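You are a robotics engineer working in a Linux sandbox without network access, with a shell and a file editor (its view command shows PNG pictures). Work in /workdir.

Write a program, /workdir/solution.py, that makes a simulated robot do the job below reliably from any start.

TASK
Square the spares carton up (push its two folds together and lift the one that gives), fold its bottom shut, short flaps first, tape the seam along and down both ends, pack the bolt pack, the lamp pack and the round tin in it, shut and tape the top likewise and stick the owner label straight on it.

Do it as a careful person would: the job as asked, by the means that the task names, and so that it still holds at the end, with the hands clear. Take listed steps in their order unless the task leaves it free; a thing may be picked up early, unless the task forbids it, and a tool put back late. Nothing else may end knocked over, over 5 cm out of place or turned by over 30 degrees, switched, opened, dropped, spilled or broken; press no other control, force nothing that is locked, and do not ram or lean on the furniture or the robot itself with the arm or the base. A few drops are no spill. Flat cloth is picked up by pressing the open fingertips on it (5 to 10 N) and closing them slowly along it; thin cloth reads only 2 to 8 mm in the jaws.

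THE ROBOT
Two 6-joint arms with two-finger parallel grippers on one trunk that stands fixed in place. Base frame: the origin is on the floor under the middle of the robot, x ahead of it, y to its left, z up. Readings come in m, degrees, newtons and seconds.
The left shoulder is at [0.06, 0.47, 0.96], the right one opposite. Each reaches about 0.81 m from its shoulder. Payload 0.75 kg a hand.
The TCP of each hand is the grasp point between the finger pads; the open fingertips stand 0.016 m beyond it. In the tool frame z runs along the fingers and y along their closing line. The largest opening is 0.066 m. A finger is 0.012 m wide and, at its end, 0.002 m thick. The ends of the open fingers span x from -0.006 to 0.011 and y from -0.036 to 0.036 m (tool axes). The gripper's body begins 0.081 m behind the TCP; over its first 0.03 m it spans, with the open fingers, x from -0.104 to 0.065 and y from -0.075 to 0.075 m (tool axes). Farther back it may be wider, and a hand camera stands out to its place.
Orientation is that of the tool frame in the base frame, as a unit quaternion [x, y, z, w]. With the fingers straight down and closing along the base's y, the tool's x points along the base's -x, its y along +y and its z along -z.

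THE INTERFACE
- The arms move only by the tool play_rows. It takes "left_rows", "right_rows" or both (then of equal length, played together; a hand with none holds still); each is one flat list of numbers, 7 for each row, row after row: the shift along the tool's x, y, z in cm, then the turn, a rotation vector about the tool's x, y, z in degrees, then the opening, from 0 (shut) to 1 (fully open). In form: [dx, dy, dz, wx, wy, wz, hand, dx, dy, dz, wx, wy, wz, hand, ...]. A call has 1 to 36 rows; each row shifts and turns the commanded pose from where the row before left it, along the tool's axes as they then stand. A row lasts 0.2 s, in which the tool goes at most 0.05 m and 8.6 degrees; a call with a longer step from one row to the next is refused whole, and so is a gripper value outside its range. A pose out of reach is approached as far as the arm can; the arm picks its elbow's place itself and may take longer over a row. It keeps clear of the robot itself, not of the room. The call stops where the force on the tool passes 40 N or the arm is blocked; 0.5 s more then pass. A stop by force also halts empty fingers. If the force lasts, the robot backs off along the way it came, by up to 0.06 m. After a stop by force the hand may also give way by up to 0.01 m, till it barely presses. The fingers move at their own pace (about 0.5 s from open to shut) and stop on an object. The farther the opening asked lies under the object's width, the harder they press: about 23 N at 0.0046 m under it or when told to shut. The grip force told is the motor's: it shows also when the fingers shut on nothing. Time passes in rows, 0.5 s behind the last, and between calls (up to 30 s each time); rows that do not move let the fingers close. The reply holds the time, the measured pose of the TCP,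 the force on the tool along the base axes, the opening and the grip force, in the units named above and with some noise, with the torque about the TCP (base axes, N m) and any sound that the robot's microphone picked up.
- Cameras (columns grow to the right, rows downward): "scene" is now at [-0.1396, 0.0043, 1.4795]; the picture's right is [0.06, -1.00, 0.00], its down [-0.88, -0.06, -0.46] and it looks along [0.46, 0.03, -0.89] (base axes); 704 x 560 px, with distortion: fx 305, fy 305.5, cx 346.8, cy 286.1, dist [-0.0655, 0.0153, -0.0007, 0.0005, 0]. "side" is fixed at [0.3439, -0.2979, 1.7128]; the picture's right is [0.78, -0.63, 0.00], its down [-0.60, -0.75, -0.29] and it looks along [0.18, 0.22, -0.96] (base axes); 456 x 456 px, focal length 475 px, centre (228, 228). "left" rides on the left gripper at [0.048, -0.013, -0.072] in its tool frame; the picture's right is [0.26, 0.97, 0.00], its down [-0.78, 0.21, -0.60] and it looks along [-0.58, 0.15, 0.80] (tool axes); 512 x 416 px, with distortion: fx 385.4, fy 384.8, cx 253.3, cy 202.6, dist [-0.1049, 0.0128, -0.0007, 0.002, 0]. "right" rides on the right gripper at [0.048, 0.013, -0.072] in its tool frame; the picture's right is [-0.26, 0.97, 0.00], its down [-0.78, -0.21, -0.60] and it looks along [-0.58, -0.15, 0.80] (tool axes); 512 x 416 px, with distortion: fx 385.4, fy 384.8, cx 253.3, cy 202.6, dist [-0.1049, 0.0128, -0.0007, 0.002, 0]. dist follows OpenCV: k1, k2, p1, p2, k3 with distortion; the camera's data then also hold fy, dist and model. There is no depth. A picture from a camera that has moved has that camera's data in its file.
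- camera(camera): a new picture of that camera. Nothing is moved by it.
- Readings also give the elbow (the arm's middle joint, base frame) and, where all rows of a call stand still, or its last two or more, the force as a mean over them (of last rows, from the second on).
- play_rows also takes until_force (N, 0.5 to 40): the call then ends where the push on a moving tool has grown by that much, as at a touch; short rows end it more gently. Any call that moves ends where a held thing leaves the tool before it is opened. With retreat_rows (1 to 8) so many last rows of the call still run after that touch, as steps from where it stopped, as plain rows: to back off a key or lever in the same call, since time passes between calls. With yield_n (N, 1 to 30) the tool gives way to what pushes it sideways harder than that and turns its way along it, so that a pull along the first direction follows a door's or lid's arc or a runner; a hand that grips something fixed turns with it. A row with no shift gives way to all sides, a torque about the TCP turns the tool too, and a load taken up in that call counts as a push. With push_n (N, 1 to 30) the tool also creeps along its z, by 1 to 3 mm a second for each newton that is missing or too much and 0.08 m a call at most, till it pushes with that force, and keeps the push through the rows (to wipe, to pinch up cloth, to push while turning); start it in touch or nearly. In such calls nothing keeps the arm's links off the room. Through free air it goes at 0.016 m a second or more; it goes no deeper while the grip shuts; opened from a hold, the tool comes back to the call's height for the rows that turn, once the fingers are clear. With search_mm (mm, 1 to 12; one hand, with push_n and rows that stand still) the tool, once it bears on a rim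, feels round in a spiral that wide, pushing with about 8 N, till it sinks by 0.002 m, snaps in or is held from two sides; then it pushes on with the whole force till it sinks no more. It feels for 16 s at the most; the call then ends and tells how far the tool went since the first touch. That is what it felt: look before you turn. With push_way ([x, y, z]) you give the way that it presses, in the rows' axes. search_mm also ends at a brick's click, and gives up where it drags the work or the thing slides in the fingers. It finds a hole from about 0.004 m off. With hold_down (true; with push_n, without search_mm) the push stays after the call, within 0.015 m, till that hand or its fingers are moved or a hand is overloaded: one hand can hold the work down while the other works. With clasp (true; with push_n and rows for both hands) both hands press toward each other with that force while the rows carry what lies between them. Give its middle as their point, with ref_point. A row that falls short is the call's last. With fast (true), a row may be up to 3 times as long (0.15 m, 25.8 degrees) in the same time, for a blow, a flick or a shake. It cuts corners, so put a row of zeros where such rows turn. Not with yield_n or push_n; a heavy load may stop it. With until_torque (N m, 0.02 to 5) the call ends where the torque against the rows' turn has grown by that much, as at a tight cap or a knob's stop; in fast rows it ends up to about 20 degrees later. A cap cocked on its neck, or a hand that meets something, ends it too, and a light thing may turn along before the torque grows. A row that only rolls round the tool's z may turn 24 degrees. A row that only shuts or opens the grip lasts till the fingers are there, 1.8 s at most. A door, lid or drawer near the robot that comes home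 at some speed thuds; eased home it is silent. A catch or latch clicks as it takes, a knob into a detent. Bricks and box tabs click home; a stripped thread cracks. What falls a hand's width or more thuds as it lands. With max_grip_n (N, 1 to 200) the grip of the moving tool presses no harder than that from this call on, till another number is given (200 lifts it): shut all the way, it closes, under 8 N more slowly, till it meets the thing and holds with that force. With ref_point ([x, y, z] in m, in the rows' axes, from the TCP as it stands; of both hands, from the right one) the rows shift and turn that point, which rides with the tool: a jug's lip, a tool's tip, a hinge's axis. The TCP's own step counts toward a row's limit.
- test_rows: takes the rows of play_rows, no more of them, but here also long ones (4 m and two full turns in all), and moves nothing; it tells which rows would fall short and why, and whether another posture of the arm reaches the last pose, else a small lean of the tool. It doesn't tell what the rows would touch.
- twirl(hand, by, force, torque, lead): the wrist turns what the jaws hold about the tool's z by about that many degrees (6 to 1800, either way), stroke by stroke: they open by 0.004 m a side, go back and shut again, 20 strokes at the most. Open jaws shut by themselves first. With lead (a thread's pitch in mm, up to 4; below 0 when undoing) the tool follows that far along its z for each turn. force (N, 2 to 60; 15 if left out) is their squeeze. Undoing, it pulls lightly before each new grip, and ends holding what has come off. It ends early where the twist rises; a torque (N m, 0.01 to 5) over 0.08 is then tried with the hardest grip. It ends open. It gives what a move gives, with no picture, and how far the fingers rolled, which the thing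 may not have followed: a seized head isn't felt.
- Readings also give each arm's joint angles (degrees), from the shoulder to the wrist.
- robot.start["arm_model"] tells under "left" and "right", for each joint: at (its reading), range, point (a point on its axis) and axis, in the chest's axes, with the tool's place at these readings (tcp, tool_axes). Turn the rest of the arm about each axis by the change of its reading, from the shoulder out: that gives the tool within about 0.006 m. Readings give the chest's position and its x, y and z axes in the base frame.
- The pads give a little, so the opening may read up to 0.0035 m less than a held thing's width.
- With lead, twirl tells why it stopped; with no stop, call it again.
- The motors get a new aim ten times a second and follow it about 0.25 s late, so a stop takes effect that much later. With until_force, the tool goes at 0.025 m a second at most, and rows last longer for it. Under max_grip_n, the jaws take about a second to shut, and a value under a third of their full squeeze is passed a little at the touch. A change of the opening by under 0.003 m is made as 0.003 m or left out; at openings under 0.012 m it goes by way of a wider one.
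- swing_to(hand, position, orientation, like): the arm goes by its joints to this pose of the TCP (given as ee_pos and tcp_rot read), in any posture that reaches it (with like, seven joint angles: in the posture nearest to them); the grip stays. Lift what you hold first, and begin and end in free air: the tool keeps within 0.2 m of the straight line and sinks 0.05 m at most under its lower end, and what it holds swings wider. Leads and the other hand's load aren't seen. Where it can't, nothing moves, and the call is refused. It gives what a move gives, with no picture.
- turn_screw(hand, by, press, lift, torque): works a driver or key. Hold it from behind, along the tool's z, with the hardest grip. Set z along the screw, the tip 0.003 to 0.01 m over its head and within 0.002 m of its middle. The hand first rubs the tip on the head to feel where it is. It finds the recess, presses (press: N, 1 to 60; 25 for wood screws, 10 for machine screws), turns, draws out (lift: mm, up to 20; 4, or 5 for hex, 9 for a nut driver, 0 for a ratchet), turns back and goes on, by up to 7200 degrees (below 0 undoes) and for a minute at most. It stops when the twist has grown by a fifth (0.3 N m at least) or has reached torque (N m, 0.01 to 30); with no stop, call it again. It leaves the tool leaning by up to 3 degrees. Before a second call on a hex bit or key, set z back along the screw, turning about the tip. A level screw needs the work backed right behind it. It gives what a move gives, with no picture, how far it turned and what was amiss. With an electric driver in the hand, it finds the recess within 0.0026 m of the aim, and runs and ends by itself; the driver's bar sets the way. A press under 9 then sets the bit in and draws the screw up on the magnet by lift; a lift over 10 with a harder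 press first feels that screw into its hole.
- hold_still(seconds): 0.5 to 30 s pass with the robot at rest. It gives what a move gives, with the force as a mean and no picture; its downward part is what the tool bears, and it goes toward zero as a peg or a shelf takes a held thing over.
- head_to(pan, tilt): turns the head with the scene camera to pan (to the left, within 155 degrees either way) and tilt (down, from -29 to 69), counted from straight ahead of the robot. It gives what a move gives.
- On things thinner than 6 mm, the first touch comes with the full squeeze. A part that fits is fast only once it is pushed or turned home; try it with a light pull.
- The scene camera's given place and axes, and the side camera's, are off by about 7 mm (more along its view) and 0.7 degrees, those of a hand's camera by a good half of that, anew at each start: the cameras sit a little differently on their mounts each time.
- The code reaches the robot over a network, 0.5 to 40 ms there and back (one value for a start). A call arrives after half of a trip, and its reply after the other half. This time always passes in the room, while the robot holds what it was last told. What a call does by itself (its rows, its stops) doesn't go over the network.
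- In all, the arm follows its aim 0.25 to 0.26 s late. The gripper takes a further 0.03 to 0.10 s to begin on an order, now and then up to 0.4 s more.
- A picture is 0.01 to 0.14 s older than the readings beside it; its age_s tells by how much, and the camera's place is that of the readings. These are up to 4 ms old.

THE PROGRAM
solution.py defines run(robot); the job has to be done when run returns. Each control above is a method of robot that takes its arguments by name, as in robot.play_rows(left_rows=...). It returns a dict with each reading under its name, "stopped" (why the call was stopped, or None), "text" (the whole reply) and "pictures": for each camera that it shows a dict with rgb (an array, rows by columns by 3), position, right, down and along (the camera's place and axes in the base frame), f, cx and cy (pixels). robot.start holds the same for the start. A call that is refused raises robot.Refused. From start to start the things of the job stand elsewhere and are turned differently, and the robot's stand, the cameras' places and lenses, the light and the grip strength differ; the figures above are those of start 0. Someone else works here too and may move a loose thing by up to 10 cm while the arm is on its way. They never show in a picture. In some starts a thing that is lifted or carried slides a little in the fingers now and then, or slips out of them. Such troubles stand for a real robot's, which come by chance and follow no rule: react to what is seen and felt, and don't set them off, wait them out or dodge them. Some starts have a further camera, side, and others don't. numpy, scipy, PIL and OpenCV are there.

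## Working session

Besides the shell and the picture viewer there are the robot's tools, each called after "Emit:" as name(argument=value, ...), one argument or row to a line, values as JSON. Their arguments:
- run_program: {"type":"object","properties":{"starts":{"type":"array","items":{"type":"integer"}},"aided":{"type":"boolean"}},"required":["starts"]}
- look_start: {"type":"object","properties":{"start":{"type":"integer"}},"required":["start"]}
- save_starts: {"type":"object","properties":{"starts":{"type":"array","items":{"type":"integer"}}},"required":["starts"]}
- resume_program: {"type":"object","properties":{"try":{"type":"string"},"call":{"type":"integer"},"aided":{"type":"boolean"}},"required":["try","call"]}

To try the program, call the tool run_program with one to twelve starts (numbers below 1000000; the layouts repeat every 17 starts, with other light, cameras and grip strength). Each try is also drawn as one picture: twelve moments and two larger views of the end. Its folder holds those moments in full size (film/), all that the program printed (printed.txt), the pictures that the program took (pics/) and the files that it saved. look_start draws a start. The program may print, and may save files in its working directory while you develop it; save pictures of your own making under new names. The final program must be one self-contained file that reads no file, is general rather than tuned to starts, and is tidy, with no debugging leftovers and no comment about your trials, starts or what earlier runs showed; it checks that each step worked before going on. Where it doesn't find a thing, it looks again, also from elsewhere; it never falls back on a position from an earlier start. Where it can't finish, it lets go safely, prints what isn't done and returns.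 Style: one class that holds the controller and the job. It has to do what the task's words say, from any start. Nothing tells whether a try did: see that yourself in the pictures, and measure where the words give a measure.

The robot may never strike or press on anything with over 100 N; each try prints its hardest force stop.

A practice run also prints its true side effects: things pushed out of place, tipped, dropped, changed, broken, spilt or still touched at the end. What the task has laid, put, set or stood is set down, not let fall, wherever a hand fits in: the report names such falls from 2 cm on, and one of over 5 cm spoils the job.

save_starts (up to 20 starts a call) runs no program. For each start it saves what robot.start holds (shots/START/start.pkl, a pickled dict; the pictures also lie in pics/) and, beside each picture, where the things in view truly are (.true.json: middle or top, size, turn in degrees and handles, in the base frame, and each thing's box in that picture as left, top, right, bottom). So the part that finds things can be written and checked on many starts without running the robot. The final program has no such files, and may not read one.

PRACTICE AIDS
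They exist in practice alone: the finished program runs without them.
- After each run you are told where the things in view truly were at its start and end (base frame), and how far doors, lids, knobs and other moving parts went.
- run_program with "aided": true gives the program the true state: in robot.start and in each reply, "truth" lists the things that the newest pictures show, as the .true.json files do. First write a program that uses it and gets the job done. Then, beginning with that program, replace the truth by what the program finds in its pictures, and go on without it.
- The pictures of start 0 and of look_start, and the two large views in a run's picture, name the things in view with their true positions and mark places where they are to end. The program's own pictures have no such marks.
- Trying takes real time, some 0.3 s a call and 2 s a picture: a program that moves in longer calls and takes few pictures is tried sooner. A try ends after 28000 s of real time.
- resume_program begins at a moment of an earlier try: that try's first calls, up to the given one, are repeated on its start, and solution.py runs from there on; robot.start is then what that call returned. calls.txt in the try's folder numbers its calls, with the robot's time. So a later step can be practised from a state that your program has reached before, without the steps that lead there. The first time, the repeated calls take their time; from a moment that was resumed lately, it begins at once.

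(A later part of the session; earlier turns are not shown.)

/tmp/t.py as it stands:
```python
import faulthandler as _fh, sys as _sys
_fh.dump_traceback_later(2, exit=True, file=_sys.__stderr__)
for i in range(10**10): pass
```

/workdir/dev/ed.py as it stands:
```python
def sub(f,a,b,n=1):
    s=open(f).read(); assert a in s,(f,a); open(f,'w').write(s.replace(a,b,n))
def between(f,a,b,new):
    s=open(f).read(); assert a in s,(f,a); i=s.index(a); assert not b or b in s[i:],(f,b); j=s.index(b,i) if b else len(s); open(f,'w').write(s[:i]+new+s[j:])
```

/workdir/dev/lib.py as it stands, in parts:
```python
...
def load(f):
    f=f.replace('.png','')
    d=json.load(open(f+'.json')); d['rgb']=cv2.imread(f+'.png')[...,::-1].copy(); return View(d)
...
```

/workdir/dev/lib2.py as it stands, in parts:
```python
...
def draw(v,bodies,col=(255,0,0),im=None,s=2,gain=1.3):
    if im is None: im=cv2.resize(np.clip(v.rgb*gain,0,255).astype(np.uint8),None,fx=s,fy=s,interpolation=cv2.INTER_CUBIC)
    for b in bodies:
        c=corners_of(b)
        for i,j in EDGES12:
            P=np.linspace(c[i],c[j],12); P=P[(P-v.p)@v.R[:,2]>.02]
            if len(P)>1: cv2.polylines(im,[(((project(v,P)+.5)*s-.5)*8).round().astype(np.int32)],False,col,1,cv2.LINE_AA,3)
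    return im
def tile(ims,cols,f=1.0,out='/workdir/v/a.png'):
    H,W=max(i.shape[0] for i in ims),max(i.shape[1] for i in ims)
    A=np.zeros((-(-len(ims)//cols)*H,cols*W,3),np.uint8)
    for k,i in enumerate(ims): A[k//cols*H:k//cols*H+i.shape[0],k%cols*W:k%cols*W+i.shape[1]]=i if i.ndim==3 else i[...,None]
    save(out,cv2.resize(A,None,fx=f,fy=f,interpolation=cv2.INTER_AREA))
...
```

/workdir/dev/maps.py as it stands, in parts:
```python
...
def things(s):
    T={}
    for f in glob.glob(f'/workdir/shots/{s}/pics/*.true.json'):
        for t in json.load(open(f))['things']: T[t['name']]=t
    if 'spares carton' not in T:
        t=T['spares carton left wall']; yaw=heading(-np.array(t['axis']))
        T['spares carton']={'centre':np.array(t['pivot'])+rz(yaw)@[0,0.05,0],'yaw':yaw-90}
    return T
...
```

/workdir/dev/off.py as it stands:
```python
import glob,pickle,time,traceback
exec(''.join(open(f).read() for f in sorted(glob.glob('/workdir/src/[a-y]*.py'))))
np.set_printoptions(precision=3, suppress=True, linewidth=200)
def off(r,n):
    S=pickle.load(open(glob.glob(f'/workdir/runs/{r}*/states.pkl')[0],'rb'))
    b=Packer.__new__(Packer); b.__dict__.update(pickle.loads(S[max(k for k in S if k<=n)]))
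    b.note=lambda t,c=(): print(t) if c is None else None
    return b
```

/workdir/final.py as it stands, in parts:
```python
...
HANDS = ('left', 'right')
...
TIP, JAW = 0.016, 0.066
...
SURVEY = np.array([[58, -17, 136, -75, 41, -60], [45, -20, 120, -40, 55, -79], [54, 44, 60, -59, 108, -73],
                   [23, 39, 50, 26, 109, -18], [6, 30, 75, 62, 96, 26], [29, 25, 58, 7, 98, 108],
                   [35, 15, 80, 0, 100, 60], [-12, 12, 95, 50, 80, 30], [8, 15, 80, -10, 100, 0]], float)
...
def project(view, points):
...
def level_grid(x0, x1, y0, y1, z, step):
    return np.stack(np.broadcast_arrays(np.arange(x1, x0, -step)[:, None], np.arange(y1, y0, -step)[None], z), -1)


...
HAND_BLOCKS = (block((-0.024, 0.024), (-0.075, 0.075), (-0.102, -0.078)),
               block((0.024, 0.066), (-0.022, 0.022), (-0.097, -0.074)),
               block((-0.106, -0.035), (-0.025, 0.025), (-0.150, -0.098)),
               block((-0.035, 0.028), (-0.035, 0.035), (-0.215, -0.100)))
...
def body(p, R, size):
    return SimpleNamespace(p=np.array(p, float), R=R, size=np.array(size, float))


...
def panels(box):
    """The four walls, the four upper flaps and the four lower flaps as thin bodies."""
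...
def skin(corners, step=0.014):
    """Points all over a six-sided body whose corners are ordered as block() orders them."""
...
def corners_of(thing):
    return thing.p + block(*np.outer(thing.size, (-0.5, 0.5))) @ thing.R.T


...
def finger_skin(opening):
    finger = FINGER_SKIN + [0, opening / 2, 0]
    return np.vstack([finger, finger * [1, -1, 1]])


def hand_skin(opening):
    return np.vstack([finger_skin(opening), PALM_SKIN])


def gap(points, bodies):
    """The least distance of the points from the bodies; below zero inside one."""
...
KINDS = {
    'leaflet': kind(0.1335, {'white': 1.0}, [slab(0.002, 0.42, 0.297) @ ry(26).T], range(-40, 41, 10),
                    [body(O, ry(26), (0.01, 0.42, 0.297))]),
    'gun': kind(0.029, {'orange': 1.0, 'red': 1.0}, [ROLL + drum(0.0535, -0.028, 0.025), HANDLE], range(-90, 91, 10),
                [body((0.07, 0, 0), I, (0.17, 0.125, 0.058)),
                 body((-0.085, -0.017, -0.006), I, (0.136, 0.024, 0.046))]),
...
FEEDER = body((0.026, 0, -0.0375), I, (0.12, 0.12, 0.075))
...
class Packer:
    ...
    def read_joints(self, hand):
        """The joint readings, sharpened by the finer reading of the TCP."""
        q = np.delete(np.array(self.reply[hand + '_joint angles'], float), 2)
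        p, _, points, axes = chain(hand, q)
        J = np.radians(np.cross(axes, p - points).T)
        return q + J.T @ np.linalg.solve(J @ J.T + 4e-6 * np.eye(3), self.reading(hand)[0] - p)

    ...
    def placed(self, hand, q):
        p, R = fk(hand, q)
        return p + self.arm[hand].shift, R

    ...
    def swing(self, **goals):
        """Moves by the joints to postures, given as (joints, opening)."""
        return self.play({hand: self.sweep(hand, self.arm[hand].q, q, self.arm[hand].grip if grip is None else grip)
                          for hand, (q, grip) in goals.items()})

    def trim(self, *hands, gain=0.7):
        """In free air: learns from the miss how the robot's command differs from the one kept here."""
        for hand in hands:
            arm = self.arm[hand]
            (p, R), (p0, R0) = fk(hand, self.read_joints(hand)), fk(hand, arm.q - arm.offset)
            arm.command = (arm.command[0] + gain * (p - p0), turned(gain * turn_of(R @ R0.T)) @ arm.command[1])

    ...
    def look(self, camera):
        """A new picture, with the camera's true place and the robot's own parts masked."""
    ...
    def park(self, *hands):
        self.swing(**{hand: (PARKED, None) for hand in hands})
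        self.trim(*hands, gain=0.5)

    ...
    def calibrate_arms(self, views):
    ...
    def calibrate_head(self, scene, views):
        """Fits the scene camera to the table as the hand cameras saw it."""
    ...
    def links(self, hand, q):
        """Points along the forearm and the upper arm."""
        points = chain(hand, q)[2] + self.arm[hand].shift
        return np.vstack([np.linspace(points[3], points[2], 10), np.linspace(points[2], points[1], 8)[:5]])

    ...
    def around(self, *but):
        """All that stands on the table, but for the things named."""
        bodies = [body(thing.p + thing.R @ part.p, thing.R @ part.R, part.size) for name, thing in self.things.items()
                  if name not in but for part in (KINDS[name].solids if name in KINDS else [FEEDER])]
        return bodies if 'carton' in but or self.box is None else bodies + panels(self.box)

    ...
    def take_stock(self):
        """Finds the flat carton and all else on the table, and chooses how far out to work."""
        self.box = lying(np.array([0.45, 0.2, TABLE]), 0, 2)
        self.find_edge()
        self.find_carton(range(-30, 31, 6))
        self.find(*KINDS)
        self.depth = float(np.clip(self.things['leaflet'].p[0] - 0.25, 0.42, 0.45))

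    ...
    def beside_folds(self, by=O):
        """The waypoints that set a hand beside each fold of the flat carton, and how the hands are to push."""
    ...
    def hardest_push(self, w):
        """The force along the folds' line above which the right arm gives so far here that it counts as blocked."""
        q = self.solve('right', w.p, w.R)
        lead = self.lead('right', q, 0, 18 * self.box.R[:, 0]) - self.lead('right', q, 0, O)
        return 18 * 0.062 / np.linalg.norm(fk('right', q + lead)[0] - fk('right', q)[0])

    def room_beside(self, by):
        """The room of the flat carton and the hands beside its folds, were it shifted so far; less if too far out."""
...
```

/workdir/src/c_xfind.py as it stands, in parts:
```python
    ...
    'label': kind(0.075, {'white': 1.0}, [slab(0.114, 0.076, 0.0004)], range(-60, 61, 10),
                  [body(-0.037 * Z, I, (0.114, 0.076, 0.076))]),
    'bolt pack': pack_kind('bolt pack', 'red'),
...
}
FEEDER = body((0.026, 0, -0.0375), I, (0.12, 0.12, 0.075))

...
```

```bash
cd /workdir && for r in 086_start202 086_start204 084_start32 084_start27 084_start28 085_start200 085_start207; do echo -n "$r "; for f in runs/$r/pics/0[0-3]*_left.json; do python3 -c "import json;print(json.load(open('$f')).get('age_s'),end=' ')"; done; echo; done; for r in 086_start204 084_start51; do python3 dev/t.py $r 50 105 | grep -v "q 0.[6-9]\|^chose" | cut -c1-230 | head -32; echo; done; grep -h "pushed" runs/08[34]*/printed.txt | cut -c1-200 | sed 's/  */ /g'; cat > dev/x.py <<'E'
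def main(b):
    b.reply = b.robot.head_to(pan=0, tilt=50)
    b.park(*HANDS)
    scene, views = b.look('scene'), []
    for q in SURVEY:
        b.swing(left=(q, JAW), right=(q, JAW))
        b.trim(*HANDS, gain=0.3)
        a = [b.read_joints(h) for h in HANDS]
        b.reply = b.robot.hold_still(seconds=0.5)
        c = [b.read_joints(h) for h in HANDS]
        b.reply = b.robot.hold_still(seconds=0.5)
        d = [b.read_joints(h) for h in HANDS]
        print((c[0]-a[0]).round(1), (d[0]-c[0]).round(1))
        views += [b.look(hand) for hand in HANDS]
    b.park(*HANDS)
    b.calibrate_arms(views)
    b.calibrate_head(scene, views)
    b.take_stock()
E
./mk dev/x.py
```

```text
086_start202 0.117 0.128 0.139 0.129 0.123 0.114 0.129 0.141 0.121 0.123 
086_start204 0.052 0.037 0.051 0.031 0.042 0.031 0.044 0.047 0.026 0.048 
084_start32 0.02 0.029 0.029 0.038 0.033 0.041 0.038 0.037 0.025 0.041 
084_start27 0.095 0.079 0.08 0.093 0.08 0.085 0.078 0.068 0.094 0.088 
084_start28 0.042 0.038 0.044 0.041 0.05 0.035 0.039 0.026 0.034 0.052 
085_start200 0.035 0.026 0.036 0.043 0.052 0.043 0.023 0.04 0.02 0.033 
085_start207 0.029 0.051 0.023 0.036 0.034 0.045 0.036 0.049 0.051 0.051 
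== 086_start204
#51 pushed L[460 170 735]e[4 5 3]F[-16 29 21]w0 R[444 -219 744]e[-15 47 4]F[-4 -5 0]w46 | C[463 -6 727] h89 r-0 t90 s2
#52 stopped in row 3 (left hand): force 40 N
#52 gave R[447 -220 751]e[0 0 0]F[-2 -2 2]w46
#53 55 L[460 168 738]e[4 1 6]F[-1 6 12]w0 R[457 -186 876]e[-2 11 5]F[-7 -6 0]w46 owne[508 259 797]y-90
#56 seen L[456 169 840]e[-1 -2 8]F[3 -4 -5]w0 R[461 -216 975]e[2 0 4]F[2 1 -4]w46 owne[508 259 795]y-90
#57 swung L[475 279 881]e[-5 2 -7]F[0 -2 -5]w0
#62 dragged L[405 132 741]e[-2 2 -5]F[8 -6 1]w40 R[406 -150 750]e[4 0 4]F[8 4 4]w40 | C[408 -10 727] h90 r0 t90 s2
#67 swung L[391 216 827]e[0 1 0]F[1 0 3]w0
#75 pushed L[390 211 730]e[0 3 -3]F[-3 26 9]w0 R[386 -217 742]e[1 4 2]F[-5 -25 1]w46 | C[406 -6 727] h89 r0 t90 s2
#76 gave R[391 -214 770]e[6 5 6]F[1 -19 -3]w46 | C[408 -4 739] h90 r-0 t90 s10
#77 55 R[391 -154 873]e[5 -2 3]F[-5 -9 4]w46 | C[405 25 791] h89 r0 t90 s52
#80 square L[423 69 763]e[0 0 0]F[1 -1 2]w0 R[430 -197 909]e[4 2 8]F[-4 -5 7]w46 | C[442 -69 830] h90 r10 t90 s98
#83 seen L[425 141 835]e[2 1 -1]F[5 -4 -5]w0 R[428 -296 917]e[2 -1 0]F[0 0 -4]w46 | C[443 -76 760] h90 r0 t90 s26
#84 swung L[432 159 918]e[-4 2 -7]F[1 -2 -3]w0
#92 scooped R[353 -92 845]e[0 2 -1]F[0 0 -5]w66 | C[454 -75 776] h93 r-0 t92 s36
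#93 pinched R[356 -91 850]e[3 3 4]F[2 1 -2]w4 | C[458 -69 775] h88 r0 t112 s2 bb-19
#94 hangs R[386 -55 1030]e[1 1 -3]F[-7 -6 -4]w2 | C[345 -46 896] h90 r-1 t8 s145 bb-8
#95 stands R[507 -56 983]e[2 0 11]F[-11 -9 3]w2 | C[461 -42 857] h90 r0 t1 s149
#98 seen R[507 -79 1028]e[2 0 -1]F[4 4 2]w40 bb-4
#105 pinched L[464 80 972]e[0 0 0]F[-5 6 1]w2 R[457 -166 968]e[-2 -3 -4]F[3 2 -1]w2

== 084_start51
#54 swung L[452 177 817]e[-4 4 -5]F[-2 4 3]w0
#62 pushed L[460 167 736]e[4 2 4]F[-17 28 21]w0 R[442 -219 745]e[-14 48 5]F[-3 -3 0]w46 | C[463 -6 727] h90 r0 t90 s2
#63 stopped in row 1 (left hand): force 40 N
#66 swung L[456 287 884]e[-4 2 -6]F[0 0 -6]w0
#71 dragged L[432 116 740]e[-3 1 -6]F[8 -5 -1]w40 R[437 -165 750]e[2 0 4]F[8 5 3]w40 | C[437 -23 727] h91 r0 t90 s2
#76 swung L[411 199 824]e[-1 1 -1]F[2 1 3]w0
#85 pushed L[414 196 729]e[1 2 -4]F[-4 22 9]w0 R[423 -231 743]e[1 4 2]F[-7 -25 2]w46 | C[438 -20 728] h91 r0 t90 s2
#86 gave R[424 -228 768]e[2 5 3]F[-1 -20 -4]w46 | C[439 -18 740] h91 r0 t90 s11
#87 55 R[423 -165 873]e[2 1 2]F[-6 -9 1]w46 | C[438 13 792] h91 r0 t90 s54
#90 square L[425 69 762]e[2 0 -1]F[0 0 0]w0 R[428 -198 905]e[2 1 3]F[-7 -6 2]w46 | C[446 -68 829] h90 r10 t90 s98
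#93 seen L[425 139 836]e[2 -1 0]F[3 -4 -6]w0 R[425 -295 916]e[-1 -1 -2]F[0 1 -4]w46 | C[444 -72 765] h90 r0 t90 s29
#94 swung L[433 158 920]e[-3 2 -6]F[0 -3 -2]w0
#101 scooped R[357 -89 855]e[2 0 -1]F[1 4 -4]w66 | C[458 -70 781] h92 r0 t93 s37
#102 pinched R[360 -89 860]e[5 0 4]F[-1 1 -1]w4 | C[460 -63 782] h87 r-0 t116 s2 bb-16
#103 hangs R[387 -59 1030]e[2 -3 -2]F[-7 -7 -4]w3 | C[343 -46 898] h89 r-1 t6 s146 bb-5
#104 stands R[508 -59 984]e[3 -3 11]F[-11 -8 4]w3 | C[457 -42 858] h90 r-0 t1 s147

#51 pushed L[422 181 733]e[1 2 0]F[-6 22 12]w0 R[418 -248 740]e[1 4 0]F[-4 -23 2]w46 | C[436 -34 727] h91 r0 t90 s2
#58 pushed L[452 166 735]e[0 2 0]F[-4 24 14]w0 R[444 -257 745]e[3 6 5]F[-5 -21 2]w46 | C[465 -52 727] h89 r0 t90 s2
#51 pushed L[421 119 733]e[0 2 0]F[-5 24 12]w0 R[380 -302 743]e[3 4 3]F[-8 -23 2]w46 | C[420 -93 727] h84 r-0 t90 s2
#46 pushed L[393 199 730]e[-2 1 -2]F[-7 23 6]w0 R[453 -225 741]e[2 4 1]F[-1 -22 1]w46 | C[420 -22 727] h98 r-0 t90 s2
#51 pushed L[437 141 732]e[1 1 0]F[-7 23 8]w0 R[508 -281 743]e[2 0 3]F[-4 -23 3]w46 | C[489 -70 728] h100 r0 t90 s2
#72 pushed L[462 131 736]e[0 0 0]F[0 -2 0]w0 R[545 -290 742]e[0 0 0]F[2 0 0]w46 | C[495 -85 727] h101 r0 t90 s2
#45 pushed L[386 209 735]e[1 1 0]F[-4 23 12]w0 R[372 -216 742]e[3 4 2]F[-2 -20 0]w46 | C[391 -3 727] h88 r0 t90 s2
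#51 pushed L[452 206 734]e[2 2 0]F[-4 22 12]w0 R[412 -223 744]e[3 3 4]F[-10 -25 2]w46 | C[425 -13 728] h85 r-0 t90 s2
#50 pushed L[403 153 729]e[-7 -2 -5]F[-3 22 4]w0 R[391 -271 742]e[1 5 2]F[-4 -21 3]w46 | C[408 -64 727] h88 r-0 t90 s2
#46 pushed L[395 199 732]e[1 2 0]F[-8 23 10]w0 R[453 -230 742]e[1 1 2]F[-2 -23 3]w46 | C[422 -25 727] h98 r-0 t90 s2
#49 pushed L[401 126 733]e[3 2 0]F[-7 22 8]w0 R[464 -297 742]e[1 1 3]F[-2 -22 2]w46 | C[447 -87 727] h99 r-0 t90 s2
#48 pushed L[459 168 735]e[2 1 0]F[-6 23 11]w0 R[463 -255 744]e[1 5 4]F[-4 -22 0]w46 | C[471 -45 727] h91 r-0 t90 s2
#48 pushed L[446 165 739]e[1 -2 3]F[-11 25 14]w0 R[450 -263 740]e[3 0 0]F[-1 -21 1]w46 | C[468 -51 727] h90 r-0 t90 s2
#67 pushed L[442 188 735]e[-1 1 0]F[-6 24 15]w0 R[426 -235 743]e[3 2 2]F[-7 -27 2]w46 | C[468 -24 727] h88 r-0 t90 s2
#45 pushed L[440 201 737]e[2 1 0]F[-5 21 7]w0 R[428 -221 742]e[3 3 2]F[-4 -22 1]w46 | C[443 -9 728] h89 r-0 t90 s2
#62 pushed L[460 167 736]e[4 2 4]F[-17 28 21]w0 R[442 -219 745]e[-14 48 5]F[-3 -3 0]w46 | C[463 -6 727] h90 r0 t90 s2
#85 pushed L[414 196 729]e[1 2 -4]F[-4 22 9]w0 R[423 -231 743]e[1 4 2]F[-7 -25 2]w46 | C[438 -20 728] h91 r0 t90 s2
```

Emit:
run_program(
  starts=[202],
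  aided=true,
)

```text
start 202: the program ran to its end; ended at 57 s after 52 calls; force stops 0; side effects: none; picture: runs/087_start202/film.png
truly, at the start (base frame, m): spares carton middle [0.495, 0.05, 0.722], turned -90.0 degrees; bolt pack middle [0.391, 0.249, 0.737], turned 104.0 degrees; spares carton inside top [0.45, 0.05, 0.808], turned -90.0 degrees; lamp pack middle [0.383, -0.32, 0.74], turned -93.0 degrees; round tin middle [0.432, 0.443, 0.735], turned -144.0 degrees; owner label middle [0.535, 0.265, 0.795], turned -90.0 degrees; label feeder middle [0.561, 0.265, 0.757], turned -90.0 degrees; spares carton left bottom flap middle [0.405, 0.085, 0.729], turned to 0.0 degrees (shut 90.0, open 0.0); spares carton back bottom flap middle [0.401, -0.12, 0.732], turned to 0.0 degrees (shut 90.0, open 0.0); spares carton left wall middle [0.495, 0.085, 0.729], turned to 2.0 degrees (shut 90.0, open 0.0); spares carton right bottom flap middle [0.405, -0.155, 0.725], turned to -0.0 degrees (shut 90.0, open 0.0); spares carton front bottom flap middle [0.401, 0.05, 0.722], turned to 0.0 degrees (shut 90.0, open 0.0); spares carton left top flap middle [0.585, 0.085, 0.729], turned to 0.0 degrees (shut 90.0, open 0.0); spares carton back wall middle [0.495, -0.12, 0.732], turned to 178.0 degrees (shut 90.0, open 0.0); spares carton right wall middle [0.495, -0.155, 0.725], turned to 2.0 degrees (shut 90.0, open 0.0); spares carton front top flap middle [0.589, 0.05, 0.722], turned to 0.0 degrees (shut 90.0, open 0.0)
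truly, at the end (base frame, m): bolt pack middle [0.391, 0.249, 0.737], turned 104.0 degrees; spares carton inside top [0.45, 0.05, 0.808], turned -90.0 degrees; lamp pack middle [0.383, -0.32, 0.74], turned -93.0 degrees; round tin middle [0.432, 0.443, 0.735], turned -144.0 degrees; owner label middle [0.535, 0.265, 0.795], turned -90.0 degrees; red tape gun middle [0.569, -0.371, 0.749], turned 10.0 degrees
truly, parts that move: spares carton left bottom flap turns from 90 (shut) to 0 (open) degrees: 0 at the start, 0 to 0 on the way, 0 at the end; spares carton back bottom flap turns from 90 (shut) to 0 (open) degrees: 0 at the start, 0 to 0 on the way, 0 at the end; spares carton left wall turns from 90 (shut) to 0 (open) degrees: 2 at the start, 2 to 2 on the way, 2 at the end; spares carton right bottom flap turns from 90 (shut) to 0 (open) degrees: -0 at the start, -0 to -0 on the way, -0 at the end; spares carton front bottom flap turns from 90 (shut) to 0 (open) degrees: 0 at the start, 0 to 0 on the way, 0 at the end; spares carton left top flap turns from 90 (shut) to 0 (open) degrees: 0 at the start, 0 to 0 on the way, 0 at the end; spares carton back wall turns from 90 (shut) to 0 (open) degrees: 178 at the start, 178 to 178 on the way, 178 at the end; spares carton right wall turns from 90 (shut) to 0 (open) degrees: 2 at the start, 2 to 2 on the way, 2 at the end
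[-0.  -0.   0.  -0.1 -0.1  0. ] [ 0.  0.  0.  0. -0.  0.]
[-0.  -0.  -0.   0.   0.2  0. ] [-0. -0. -0. -0. -0.  0.]
[ 0.   0.2 -0.3 -0.1  0.2  0. ] [ 0.  0. -0. -0. -0.  0.]
[-0.  -0.2  0.   0.1 -0.2  0. ] [-0. -0. -0. -0.  0.  0.]
[-0.  -0.   0.1  0.2 -0.1  0.1] [-0.  -0.   0.1  0.  -0.   0. ]
[ 0.  -0.  -0.  -0.2 -0.   0.1] [-0.  -0.   0.  -0.   0.   0.1]
[ 0.  -0.2  0.3 -0.1 -0.1 -0.1] [-0. -0.  0. -0. -0.  0.]
[ 0.  -0.1  0.1  0.2 -0.1 -0.1] [0. 0. 0. 0. 0. 0.]
[-0.   0.  -0.1 -0.1  0.1  0. ] [-0.  0. -0. -0. -0.  0.]
  carton by scene: C[484 -38 727] h89 r0 t90 s2 q 0.95
#51 seen L[290 473 1058]e[3 -4 -1]F[4 0 3]w66 R[278 -468 1059]e[-1 1 0]F[5 0 2]w66
  leaflet by scene: [813.9 -42.   -0.6] q 1.00 c 0.80
  gun by scene: [ 554.1 -378.5    8.5] q 0.96 c 0.89
  label by scene: [526.2 262.9  -0.8] q 1.00 c 0.98
  bolt pack by scene: [385.  250.1 -74.4] q 0.63 c 0.54
  lamp pack by scene: [ 365.1 -322.8  -91.4] q 0.67 c 0.25
  round tin by scene: [425.1 442.6   0.2] q 0.86 c 0.41
```

```bash
cd /workdir && cat > /tmp/c3.py <<'E'
exec(open('/workdir/dev/lib2.py').read())
exec(open('/workdir/dev/off.py').read())
r='086_start204'
V=views(r); print([(v.n,v.camera) for v in V if 33<v.n<80])
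for n in (41,44,45,46,47,48,49,50,51):
    b=off(r,n); q=b.arm['left'].q; p,R=b.placed('left',q)
    out=[]
    for name in ('feeder','label','round tin'):
        t=b.things[name]; B=[body(t.p+t.R@s.p,t.R@s.R,s.size) for s in (KINDS[name].solids if name in KINDS else [FEEDER])]
        out.append([round(1000*gap(p+skin(c)@R.T,B)) for c in HAND_BLOCKS]+[round(1000*gap(p+finger_skin(0)@R.T,B)), round(1000*(gap(b.links('left',q),B)-.04))])
    print(n,p,b.arm['left'].shift,out)
print(R,q)
ims=[]
for v in V:
    if v.camera=='scene' and 41<=v.n<=56:
        b=off(r,v.n); p,R=v.tools['left']
        im=draw(v,b.around('carton','leaflet'),s=4)
        im=draw(v,[body(p+R@c.mean(0),R,np.ptp(c,axis=0)) for c in HAND_BLOCKS],(0,255,0),im,s=4)
        c=project(v,[.47,.22,.76])*4; x,y=c.astype(int); ims.append(im[y-220:y+220,x-260:x+260]); print(v.n)
tile(ims,3)
E
rm -f v/a.png; timeout 200 python3 /tmp/c3.py; sed -n 1,400p runs/086_start204/printed.txt | grep -n "#4[0-9]\|#50" | cut -c1-220
```

```text
[(34, 'scene'), (39, 'scene'), (44, 'scene'), (54, 'scene'), (56, 'scene'), (60, 'scene'), (65, 'scene'), (70, 'scene'), (78, 'scene')]
41 [0.456 0.173 0.822] [ 0.    -0.001  0.   ] [[84, 100, 76, 98, 30, 60], [64, 89, 74, 82, 31, 60], [68, 100, 100, 100, 97, 60]]
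44 [0.456 0.173 0.822] [ 0.    -0.001  0.   ] [[84, 100, 76, 98, 30, 60], [64, 89, 74, 82, 31, 60], [68, 100, 100, 100, 97, 60]]
45 [0.456 0.173 0.748] [ 0.    -0.001  0.   ] [[42, 69, 15, 54, 11, 60], [22, 59, 7, 35, 4, 60], [6, 73, 44, 38, 42, 60]]
46 [0.456 0.173 0.748] [ 0.    -0.001  0.   ] [[42, 69, 15, 54, 11, 60], [22, 59, 7, 35, 4, 60], [6, 73, 44, 38, 42, 60]]
47 [0.456 0.173 0.748] [ 0.    -0.001  0.   ] [[42, 69, 15, 54, 11, 60], [22, 59, 7, 35, 4, 60], [6, 73, 44, 38, 42, 60]]
48 [0.456 0.173 0.748] [ 0.    -0.001  0.   ] [[42, 69, 15, 54, 11, 60], [22, 59, 7, 35, 4, 60], [6, 73, 44, 38, 42, 60]]
49 [0.456 0.173 0.73 ] [ 0.    -0.001  0.   ] [[32, 67, 5, 44, 11, 60], [13, 57, -1, 25, 4, 60], [4, 65, 26, 20, 31, 60]]
50 [0.456 0.173 0.735] [ 0.    -0.001 -0.005] [[34, 67, 7, 47, 11, 60], [15, 57, 2, 27, 4, 60], [4, 67, 32, 26, 34, 60]]
51 [0.456 0.165 0.732] [ 0.    -0.001 -0.005] [[33, 69, 5, 45, 14, 60], [16, 62, -4, 26, 10, 60], [11, 73, 30, 25, 39, 60]]
[[-0.647 -0.511  0.566]
 [-0.762  0.434 -0.481]
 [ 0.    -0.742 -0.67 ]] [ 36.32   40.419 117.679  -6.807 -26.121  93.433]
44
54
56
108:#41 swung L[453 174 819]e[-3 1 -3]F[-2 0 3]w0 R[292 -467 1054]e[-2 2 -2]F[2 0 0]w40 | C[469 -54 727] h91 r-0 t90 s2
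```

View /workdir/v/a.png

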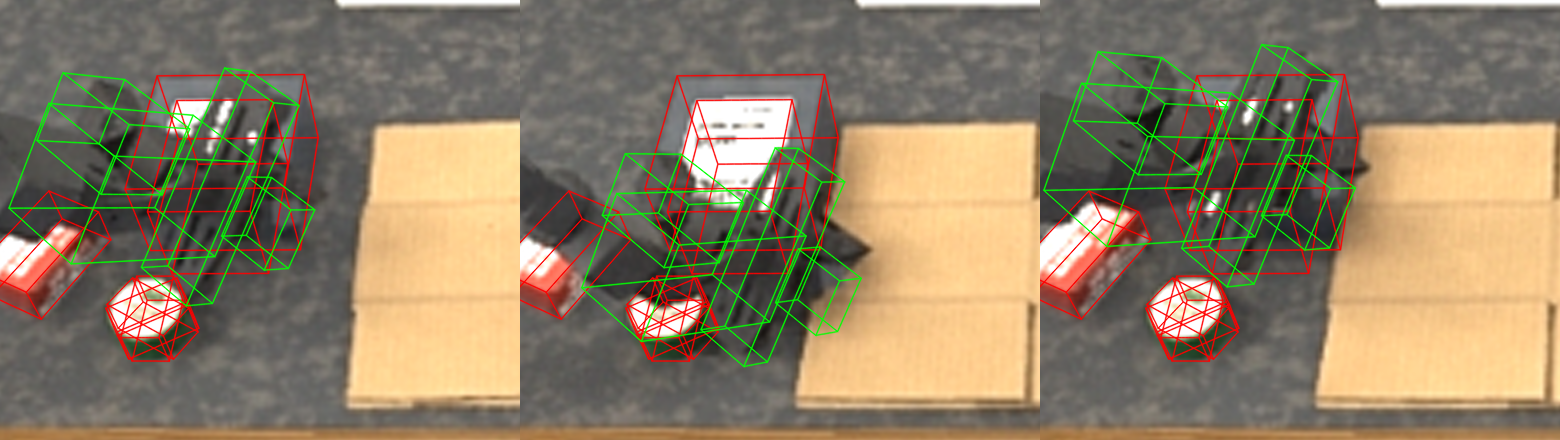

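```bash
cd /workdir && cat > /tmp/c4.py <<'E'
import sys
exec(open('/workdir/dev/off.py').read())
r=sys.argv[1]; n=int(sys.argv[2])
b=off(r,n); b.note=lambda *a,**k:None
V=pickle.load(open(glob.glob(f'/workdir/runs/{r}*/views.pkl')[0],'rb'))
print(b.box.p,{k:t.p[:2] for k,t in b.things.items()})
def solids(name):
    t=b.things[name]; return [body(t.p+t.R@s.p,t.R@s.R,s.size) for s in (KINDS[name].solids if name in KINDS else [FEEDER])]
for y in np.arange(0.005,-0.1,-0.015):
    row=''
    for x in np.arange(0.495,0.39,-0.015):
        by=np.array([x,y,b.box.p[2]])-b.box.p
        pts=np.vstack([skin(corners_of(part), 0.03) for part in panels(b.box)]) + by
        g={('C'+k[:3]):gap(pts,solids(k)) for k in b.things}
        if min(g.values())>=.006:
            try:
                L,Rr=(w[1] for w in b.beside_folds(by)[0].values())
                g.update({'L'+k[:3]:gap(L.p+hand_skin(0)@L.R.T,solids(k)) for k in b.things})
                g.update({'R'+k[:3]:gap(Rr.p+hand_skin(Rr.grip)@Rr.R.T,solids(k)) for k in b.things})
                g['push']=0.007+0.004*(b.hardest_push(Rr)-18)
            except RuntimeError: g['none']=-.05
        k=sorted(g,key=g.get)[:2]; row+=' |'+','.join(f'{a}{g[a]*1000:.0f}' for a in k).ljust(15)
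    print(f'{y:6.3f}',row)
E
timeout 500 python3 /tmp/c4.py 086_start204 41; python3 - <<'E'
import json,glob
for f in glob.glob('/workdir/shots/100/pics/*scene*.true.json'):
    for t in json.load(open(f))['things']:
        if 'label' in t['name']: print(t)
E
```

```text
[ 0.47  -0.055  0.727] {'leaflet': array([ 0.828, -0.011]), 'gun': array([ 0.655, -0.372]), 'label': array([0.508, 0.258]), 'feeder': array([0.508, 0.258]), 'bolt pack': array([0.457, 0.392]), 'lamp pack': array([ 0.376, -0.319]), 'round tin': array([0.399, 0.296])}
 0.005  |Cfee-7,Clab9    |Cfee-7,Clab9    |Cfee-7,Clab9    |Cfee-7,Clab9    |Cfee-7,Clab9    |Cfee-7,Clab9    |Cfee-7,Clab9   
-0.010  |Cfee2,Clab24    |Cfee2,Clab24    |Cfee2,Clab24    |Cfee2,Clab24    |Cfee2,Clab24    |Cfee5,Clab24    |Cfee5,Clab24   
-0.025  |Llab-16,Lrou-12 |Llab-11,Lrou-11 |Lrou-4,Llab2    |Rlam4,Lrou16    |Rlam3,Cfee17    |Rlam1,Lrou16    |Rlam1,Lrou18   
-0.040  |Llab-10,Lrou-8  |Lrou-7,Llab-5   |Lrou1,Llab6     |Rlam-1,Lrou11   |Rlam-8,Lrou20   |Rlam-9,Lrou19   |Rlam-6,Lrou18  
-0.055  |Llab-4,Lrou-3   |Llab2,Lrou4     |Llab5,Rlam6     |Rlam-0,Clam11   |Rlam-9,Clam10   |Rlam-19,Clam8   |Rlam-8,Clam7   
-0.070  |Clam-5,Cgun39   |Clam-4,Cgun44   |Clam-5,Cgun53   |Clam-4,Cfee62   |Clam-5,Cfee62   |Clam-7,Cfee62   |Clam-6,Cfee65  
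-0.085  |Clam-13,Cgun24  |Clam-13,Cgun32  |Clam-13,Cgun44  |Clam-13,Cgun57  |Clam-13,Cgun71  |Clam-13,Cfee77  |Clam-13,Cfee80 
-0.100  |Clam-12,Cgun11  |Clam-13,Cgun24  |Clam-13,Cgun38  |Clam-13,Cgun53  |Clam-13,Cgun68  |Clam-13,Cgun75  |Clam-13,Cgun75 
{'name': 'owner label', 'centre': [0.535, 0.265, 0.795], 'size': [0.076, 0.114, 0.0], 'yaw': -90.0, 'tilt': 0, 'foot_top_z': [0.794, 0.796], 'box': [237, 175, 273, 207]}
{'name': 'label feeder', 'centre': [0.561, 0.265, 0.757], 'size': [0.12, 0.118, 0.075], 'yaw': -90.0, 'tilt': 0, 'foot_top_z': [0.72, 0.795], 'box': [232, 168, 285, 216]}
```

```bash
cd /workdir && cat > /tmp/c5.py <<'E'
import sys
from multiprocessing import Pool
exec(open('/workdir/dev/off.py').read())
def job(r):
    S=pickle.load(open(f'/workdir/runs/{r}/states.pkl','rb'))
    n=min(k for k in S if pickle.loads(S[k]).get('depth'))
    b=off(r,n); b.note=lambda *a,**k:None
    V=pickle.load(open(f'/workdir/runs/{r}/views.pkl','rb'))
    if abs(b.box.skew-2)>3: return r+' skew'
    def solids(name):
        t=b.things[name]; return [body(t.p+t.R@s.p,t.R@s.R,s.size) for s in (KINDS[name].solids if name in KINDS else [FEEDER])]
    room, by = b.room_beside(O), O
    shifts = level_grid(0.39, 0.495, -0.1, 0.005, b.box.p[2], 0.015).reshape(-1, 3) - b.box.p
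    for shift in sorted(shifts, key=np.linalg.norm):
        if room < 0.007:
            room, by = max((room, by), (b.room_beside(shift) - 0.004, shift), key=lambda place: place[0])
    pts=np.vstack([skin(corners_of(part), 0.03) for part in panels(b.box)]) + by
    g={('C'+k[:3]):gap(pts,solids(k)) for k in b.things}
    W=b.beside_folds(by)[0]; L,Rr=(w[1] for w in W.values())
    g.update({'L'+k[:3]:gap(L.p+hand_skin(0)@L.R.T,solids(k)) for k in b.things})
    g.update({'R'+k[:3]:gap(Rr.p+hand_skin(Rr.grip)@Rr.R.T,solids(k)) for k in b.things})
    g['push']=0.007+0.004*(b.hardest_push(Rr)-18)
    return f"{r} lay{int(r.split('start')[1])%17} {b.box.p[:2]} -> {(b.box.p+by)[:2]} "+' '.join(f'{a}{g[a]*1000:.0f}' for a in sorted(g,key=g.get)[:3])+f" | Llab{g['Llab']*1000:.0f} Lfee{g['Lfee']*1000:.0f} z{L.R[:,2].round(2)}"
runs={}
for d in sorted(glob.glob('/workdir/runs/0[78]*')):
    r=d.split('/')[-1]
    if glob.glob(d+'/states.pkl') and r[:3] in ('077','078','079','080','081','083','084') and 'start' in r and r.split('start')[1].isdigit(): runs[int(r.split('start')[1])%17]=r
with Pool(8) as P:
    for s in P.map(job,[runs[k] for k in sorted(runs)]): print(s)
E
nproc; timeout 280 python3 /tmp/c5.py > /tmp/before.txt; cat /tmp/before.txt
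cat > /tmp/e2.py <<'E'
exec(open('dev/ed.py').read())
sub('src/c_xfind.py',"[body(-0.037 * Z, I, (0.114, 0.076, 0.076))]","[body(-0.033 * Z, I, (0.114, 0.076, 0.084))]")
sub('src/c_xfind.py',"FEEDER = body((0.026, 0, -0.0375), I, (0.12, 0.12, 0.075))","FEEDER = body((0.026, 0, -0.033), I, (0.12, 0.12, 0.084))")
E
python3 /tmp/e2.py; echo; timeout 280 python3 /tmp/c5.py
```

```text
2
084_start51 lay0 [ 0.481 -0.057] -> [ 0.465 -0.055] Llab6 Rlam6 Clam9 | Llab6 Lfee20 z[ 0.57 -0.48 -0.67]
083_start18 lay1 [ 0.446 -0.039] -> [ 0.435 -0.04 ] Llab13 Lrou16 Rlam16 | Llab13 Lfee30 z[ 0.6  -0.35 -0.72]
083_start19 lay2 [ 0.504 -0.03 ] -> [ 0.48 -0.04] Llab11 push13 Lfee15 | Llab11 Lfee15 z[ 0.15 -0.48 -0.86]
080_start37 lay3 [ 0.498 -0.032] -> [ 0.465 -0.04 ] Lbol14 Llab15 push19 | Llab15 Lfee30 z[ 0.16 -0.44 -0.89]
081_start21 lay4 [ 0.465 -0.057] -> [ 0.465 -0.057] Rlam9 Lbol17 Llab17 | Llab17 Lfee24 z[ 0.12 -0.36 -0.93]
081_start56 lay5 [ 0.488 -0.033] -> [ 0.48  -0.055] Clam11 push15 Lbol17 | Llab18 Lfee33 z[ 0.56 -0.48 -0.67]
080_start57 lay6 [ 0.382 -0.034] -> [ 0.382 -0.034] Clam8 Lbol15 Llab21 | Llab21 Lfee38 z[ 0.06 -0.39 -0.92]
083_start58 lay7 [ 0.428 -0.048] -> [ 0.405 -0.07 ] Lbol-2 Llab-2 Lfee4 | Llab-2 Lfee4 z[ 0.54 -0.51 -0.67]
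083_start25 lay8 [ 0.401 -0.092] -> [ 0.42 -0.1 ] Rgun9 Llab13 Cgun15 | Llab13 Lfee27 z[ 0.5  -0.57 -0.65]
080_start43 lay9 [ 0.499 -0.034] -> [ 0.405 -0.01 ] Rlam11 Cfee12 Lrou17 | Llab72 Lfee87 z[ 0.57 -0.48 -0.67]
084_start27 lay10 [ 0.424 -0.022] -> [ 0.424 -0.022] push11 Cbol22 Rlam27 | Llab100 Lfee100 z[ 0.62 -0.41 -0.67]
084_start28 lay11 [ 0.475 -0.092] -> [ 0.435 -0.085] Rgun12 push15 Lbol23 | Llab74 Lfee97 z[ 0.63 -0.42 -0.65]
083_start46 lay12 [ 0.46 -0.04] -> [ 0.42 -0.01] Cfee14 Rlam16 push29 | Llab41 Lfee49 z[ 0.51 -0.56 -0.65]
083_start30 lay13 [ 0.389 -0.009] -> [ 0.389 -0.009] Cfee9 Lbol13 Llab17 | Llab17 Lfee17 z[ 0.13 -0.49 -0.86]
084_start31 lay14 [ 0.497 -0.036] -> [ 0.465 -0.055] Llab10 Rlam11 Lbol11 | Llab10 Lfee16 z[ 0.16 -0.34 -0.93]
084_start32 lay15 [ 0.484 -0.038] -> [ 0.45  -0.055] Lbol8 Rlam10 Llab13 | Llab13 Lfee16 z[ 0.16 -0.34 -0.93]
084_start33 lay16 [ 0.497 -0.037] -> [ 0.435 -0.01 ] Cfee12 Lbol14 Rlam15 | Llab23 Lfee32 z[ 0.15 -0.44 -0.89]

084_start51 lay0 [ 0.481 -0.057] -> [ 0.45  -0.025] Rlam5 Cfee16 push18 | Llab20 Lfee38 z[ 0.61 -0.33 -0.72]
083_start18 lay1 [ 0.446 -0.039] -> [ 0.435 -0.04 ] Llab13 Lrou16 Rlam16 | Llab13 Lfee30 z[ 0.6  -0.35 -0.72]
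083_start19 lay2 [ 0.504 -0.03 ] -> [ 0.465 -0.025] Lrou13 push16 Llab19 | Llab19 Lfee23 z[ 0.16 -0.44 -0.89]
080_start37 lay3 [ 0.498 -0.032] -> [ 0.465 -0.04 ] Lbol14 Llab15 push19 | Llab15 Lfee21 z[ 0.16 -0.44 -0.89]
081_start21 lay4 [ 0.465 -0.057] -> [ 0.465 -0.057] Rlam9 Lbol14 Llab21 | Llab21 Lfee25 z[ 0.11 -0.45 -0.89]
081_start56 lay5 [ 0.488 -0.033] -> [ 0.48  -0.055] Clam11 push15 Lbol17 | Llab18 Lfee33 z[ 0.56 -0.48 -0.67]
080_start57 lay6 [ 0.382 -0.034] -> [ 0.382 -0.034] Clam8 Lbol8 Llab12 | Llab12 Lfee27 z[ 0.06 -0.39 -0.92]
083_start58 lay7 [ 0.428 -0.048] -> [ 0.42 -0.07] Llab-2 Lfee6 Lbol9 | Llab-2 Lfee6 z[ 0.54 -0.51 -0.67]
083_start25 lay8 [ 0.401 -0.092] -> [ 0.401 -0.092] Lbol8 Rgun9 Rlam16 | Llab18 Lfee24 z[ 0.5  -0.57 -0.65]
080_start43 lay9 [ 0.499 -0.034] -> [ 0.405 -0.01 ] Rlam11 Cfee12 Lrou17 | Llab70 Lfee85 z[ 0.57 -0.48 -0.67]
084_start27 lay10 [ 0.424 -0.022] -> [ 0.424 -0.022] push11 Cbol22 Rlam27 | Llab100 Lfee100 z[ 0.62 -0.41 -0.67]
084_start28 lay11 [ 0.475 -0.092] -> [ 0.435 -0.085] Rgun12 push15 Lbol23 | Llab74 Lfee97 z[ 0.63 -0.42 -0.65]
083_start46 lay12 [ 0.46 -0.04] -> [ 0.42 -0.01] Cfee14 Rlam16 push29 | Llab36 Lfee45 z[ 0.51 -0.56 -0.65]
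083_start30 lay13 [ 0.389 -0.009] -> [ 0.389 -0.009] Cfee9 Lbol12 Llab17 | Llab17 Lfee38 z[ 0.15 -0.35 -0.93]
084_start31 lay14 [ 0.497 -0.036] -> [ 0.465 -0.055] Rlam9 Lbol10 Clam13 | Llab17 Lfee21 z[ 0.16 -0.44 -0.89]
084_start32 lay15 [ 0.484 -0.038] -> [ 0.435 -0.055] Llab7 Rlam7 Lbol8 | Llab7 Lfee8 z[ 0.16 -0.34 -0.93]
084_start33 lay16 [ 0.497 -0.037] -> [ 0.435 -0.01 ] Cfee12 Lbol14 Rlam15 | Llab19 Lfee23 z[ 0.15 -0.44 -0.89]
```

```bash
cd /workdir && sed -n 1,125p src/e_see.py | grep -n "note" ; grep -n "def opens" -A16 src/h_square.py; grep -n "hold_still" -r src dev/fake*.py dev/all.sh 2>/dev/null | head; cat dev/all.sh
```

```text
131:        def opens():
132-            go([hands(2, 0), hands(2, 0, down=down)] + [hands(2, f, down=down) for f in np.linspace(4, force, 5)], 0.02)
133-            self.note('pushed')
134-            if self.miss('left')[2] > 0.003:
135-                return False
136-            go([hands(a, force, down=down) for a in (6, 10)], 0.015)
137-            self.note('gave')
138-            if np.linalg.norm(self.miss('right') - self.miss('left')) > 0.02:
139-                return False
140-            go([hands(a, np.interp(a, (10, 16, 25, 40, 55), (force, 12, 8, 5, 3)), down=down)
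141-                for a in range(13, 56, 3)], 0.06)
142-            self.note('55')
143-            self.box = lying(fold, yaw, 55)
144-            return self.locate_carton(self.look('scene'), skews=(2, 55)) and self.box.skew > 35
145-
146-        if self.feel_table({hand: ways[1] for hand, ways in goals.items()}) and opens():
147-            go([hands(55, 2), hands(55, 2, 1), hands(60, 2, 1, 0.3)], 0.06)
src/d_motion.py:121:                    self.reply = self.robot.hold_still(seconds=1.0)
dev/fake.py:31:    head_to = hold_still = camera
#!/bin/bash
cd /workdir; ./mk dev/wf.py; rm -f /tmp/f[0-9]*.txt
for s in "$@"; do echo $s; done | timeout 1500 xargs -P 2 -I{} sh -c 'OMP_NUM_THREADS=1 python3 dev/fake.py q {} > /tmp/f{}.txt 2>&1'
for s in "$@"; do echo "$s: $(grep -E "Stopped|^[A-Za-z]*Error|least|robot time" /tmp/f$s.txt | sed 's/.*Stopped/Stopped/' | tr '\n' ' ' | cut -c1-420)"; done
```

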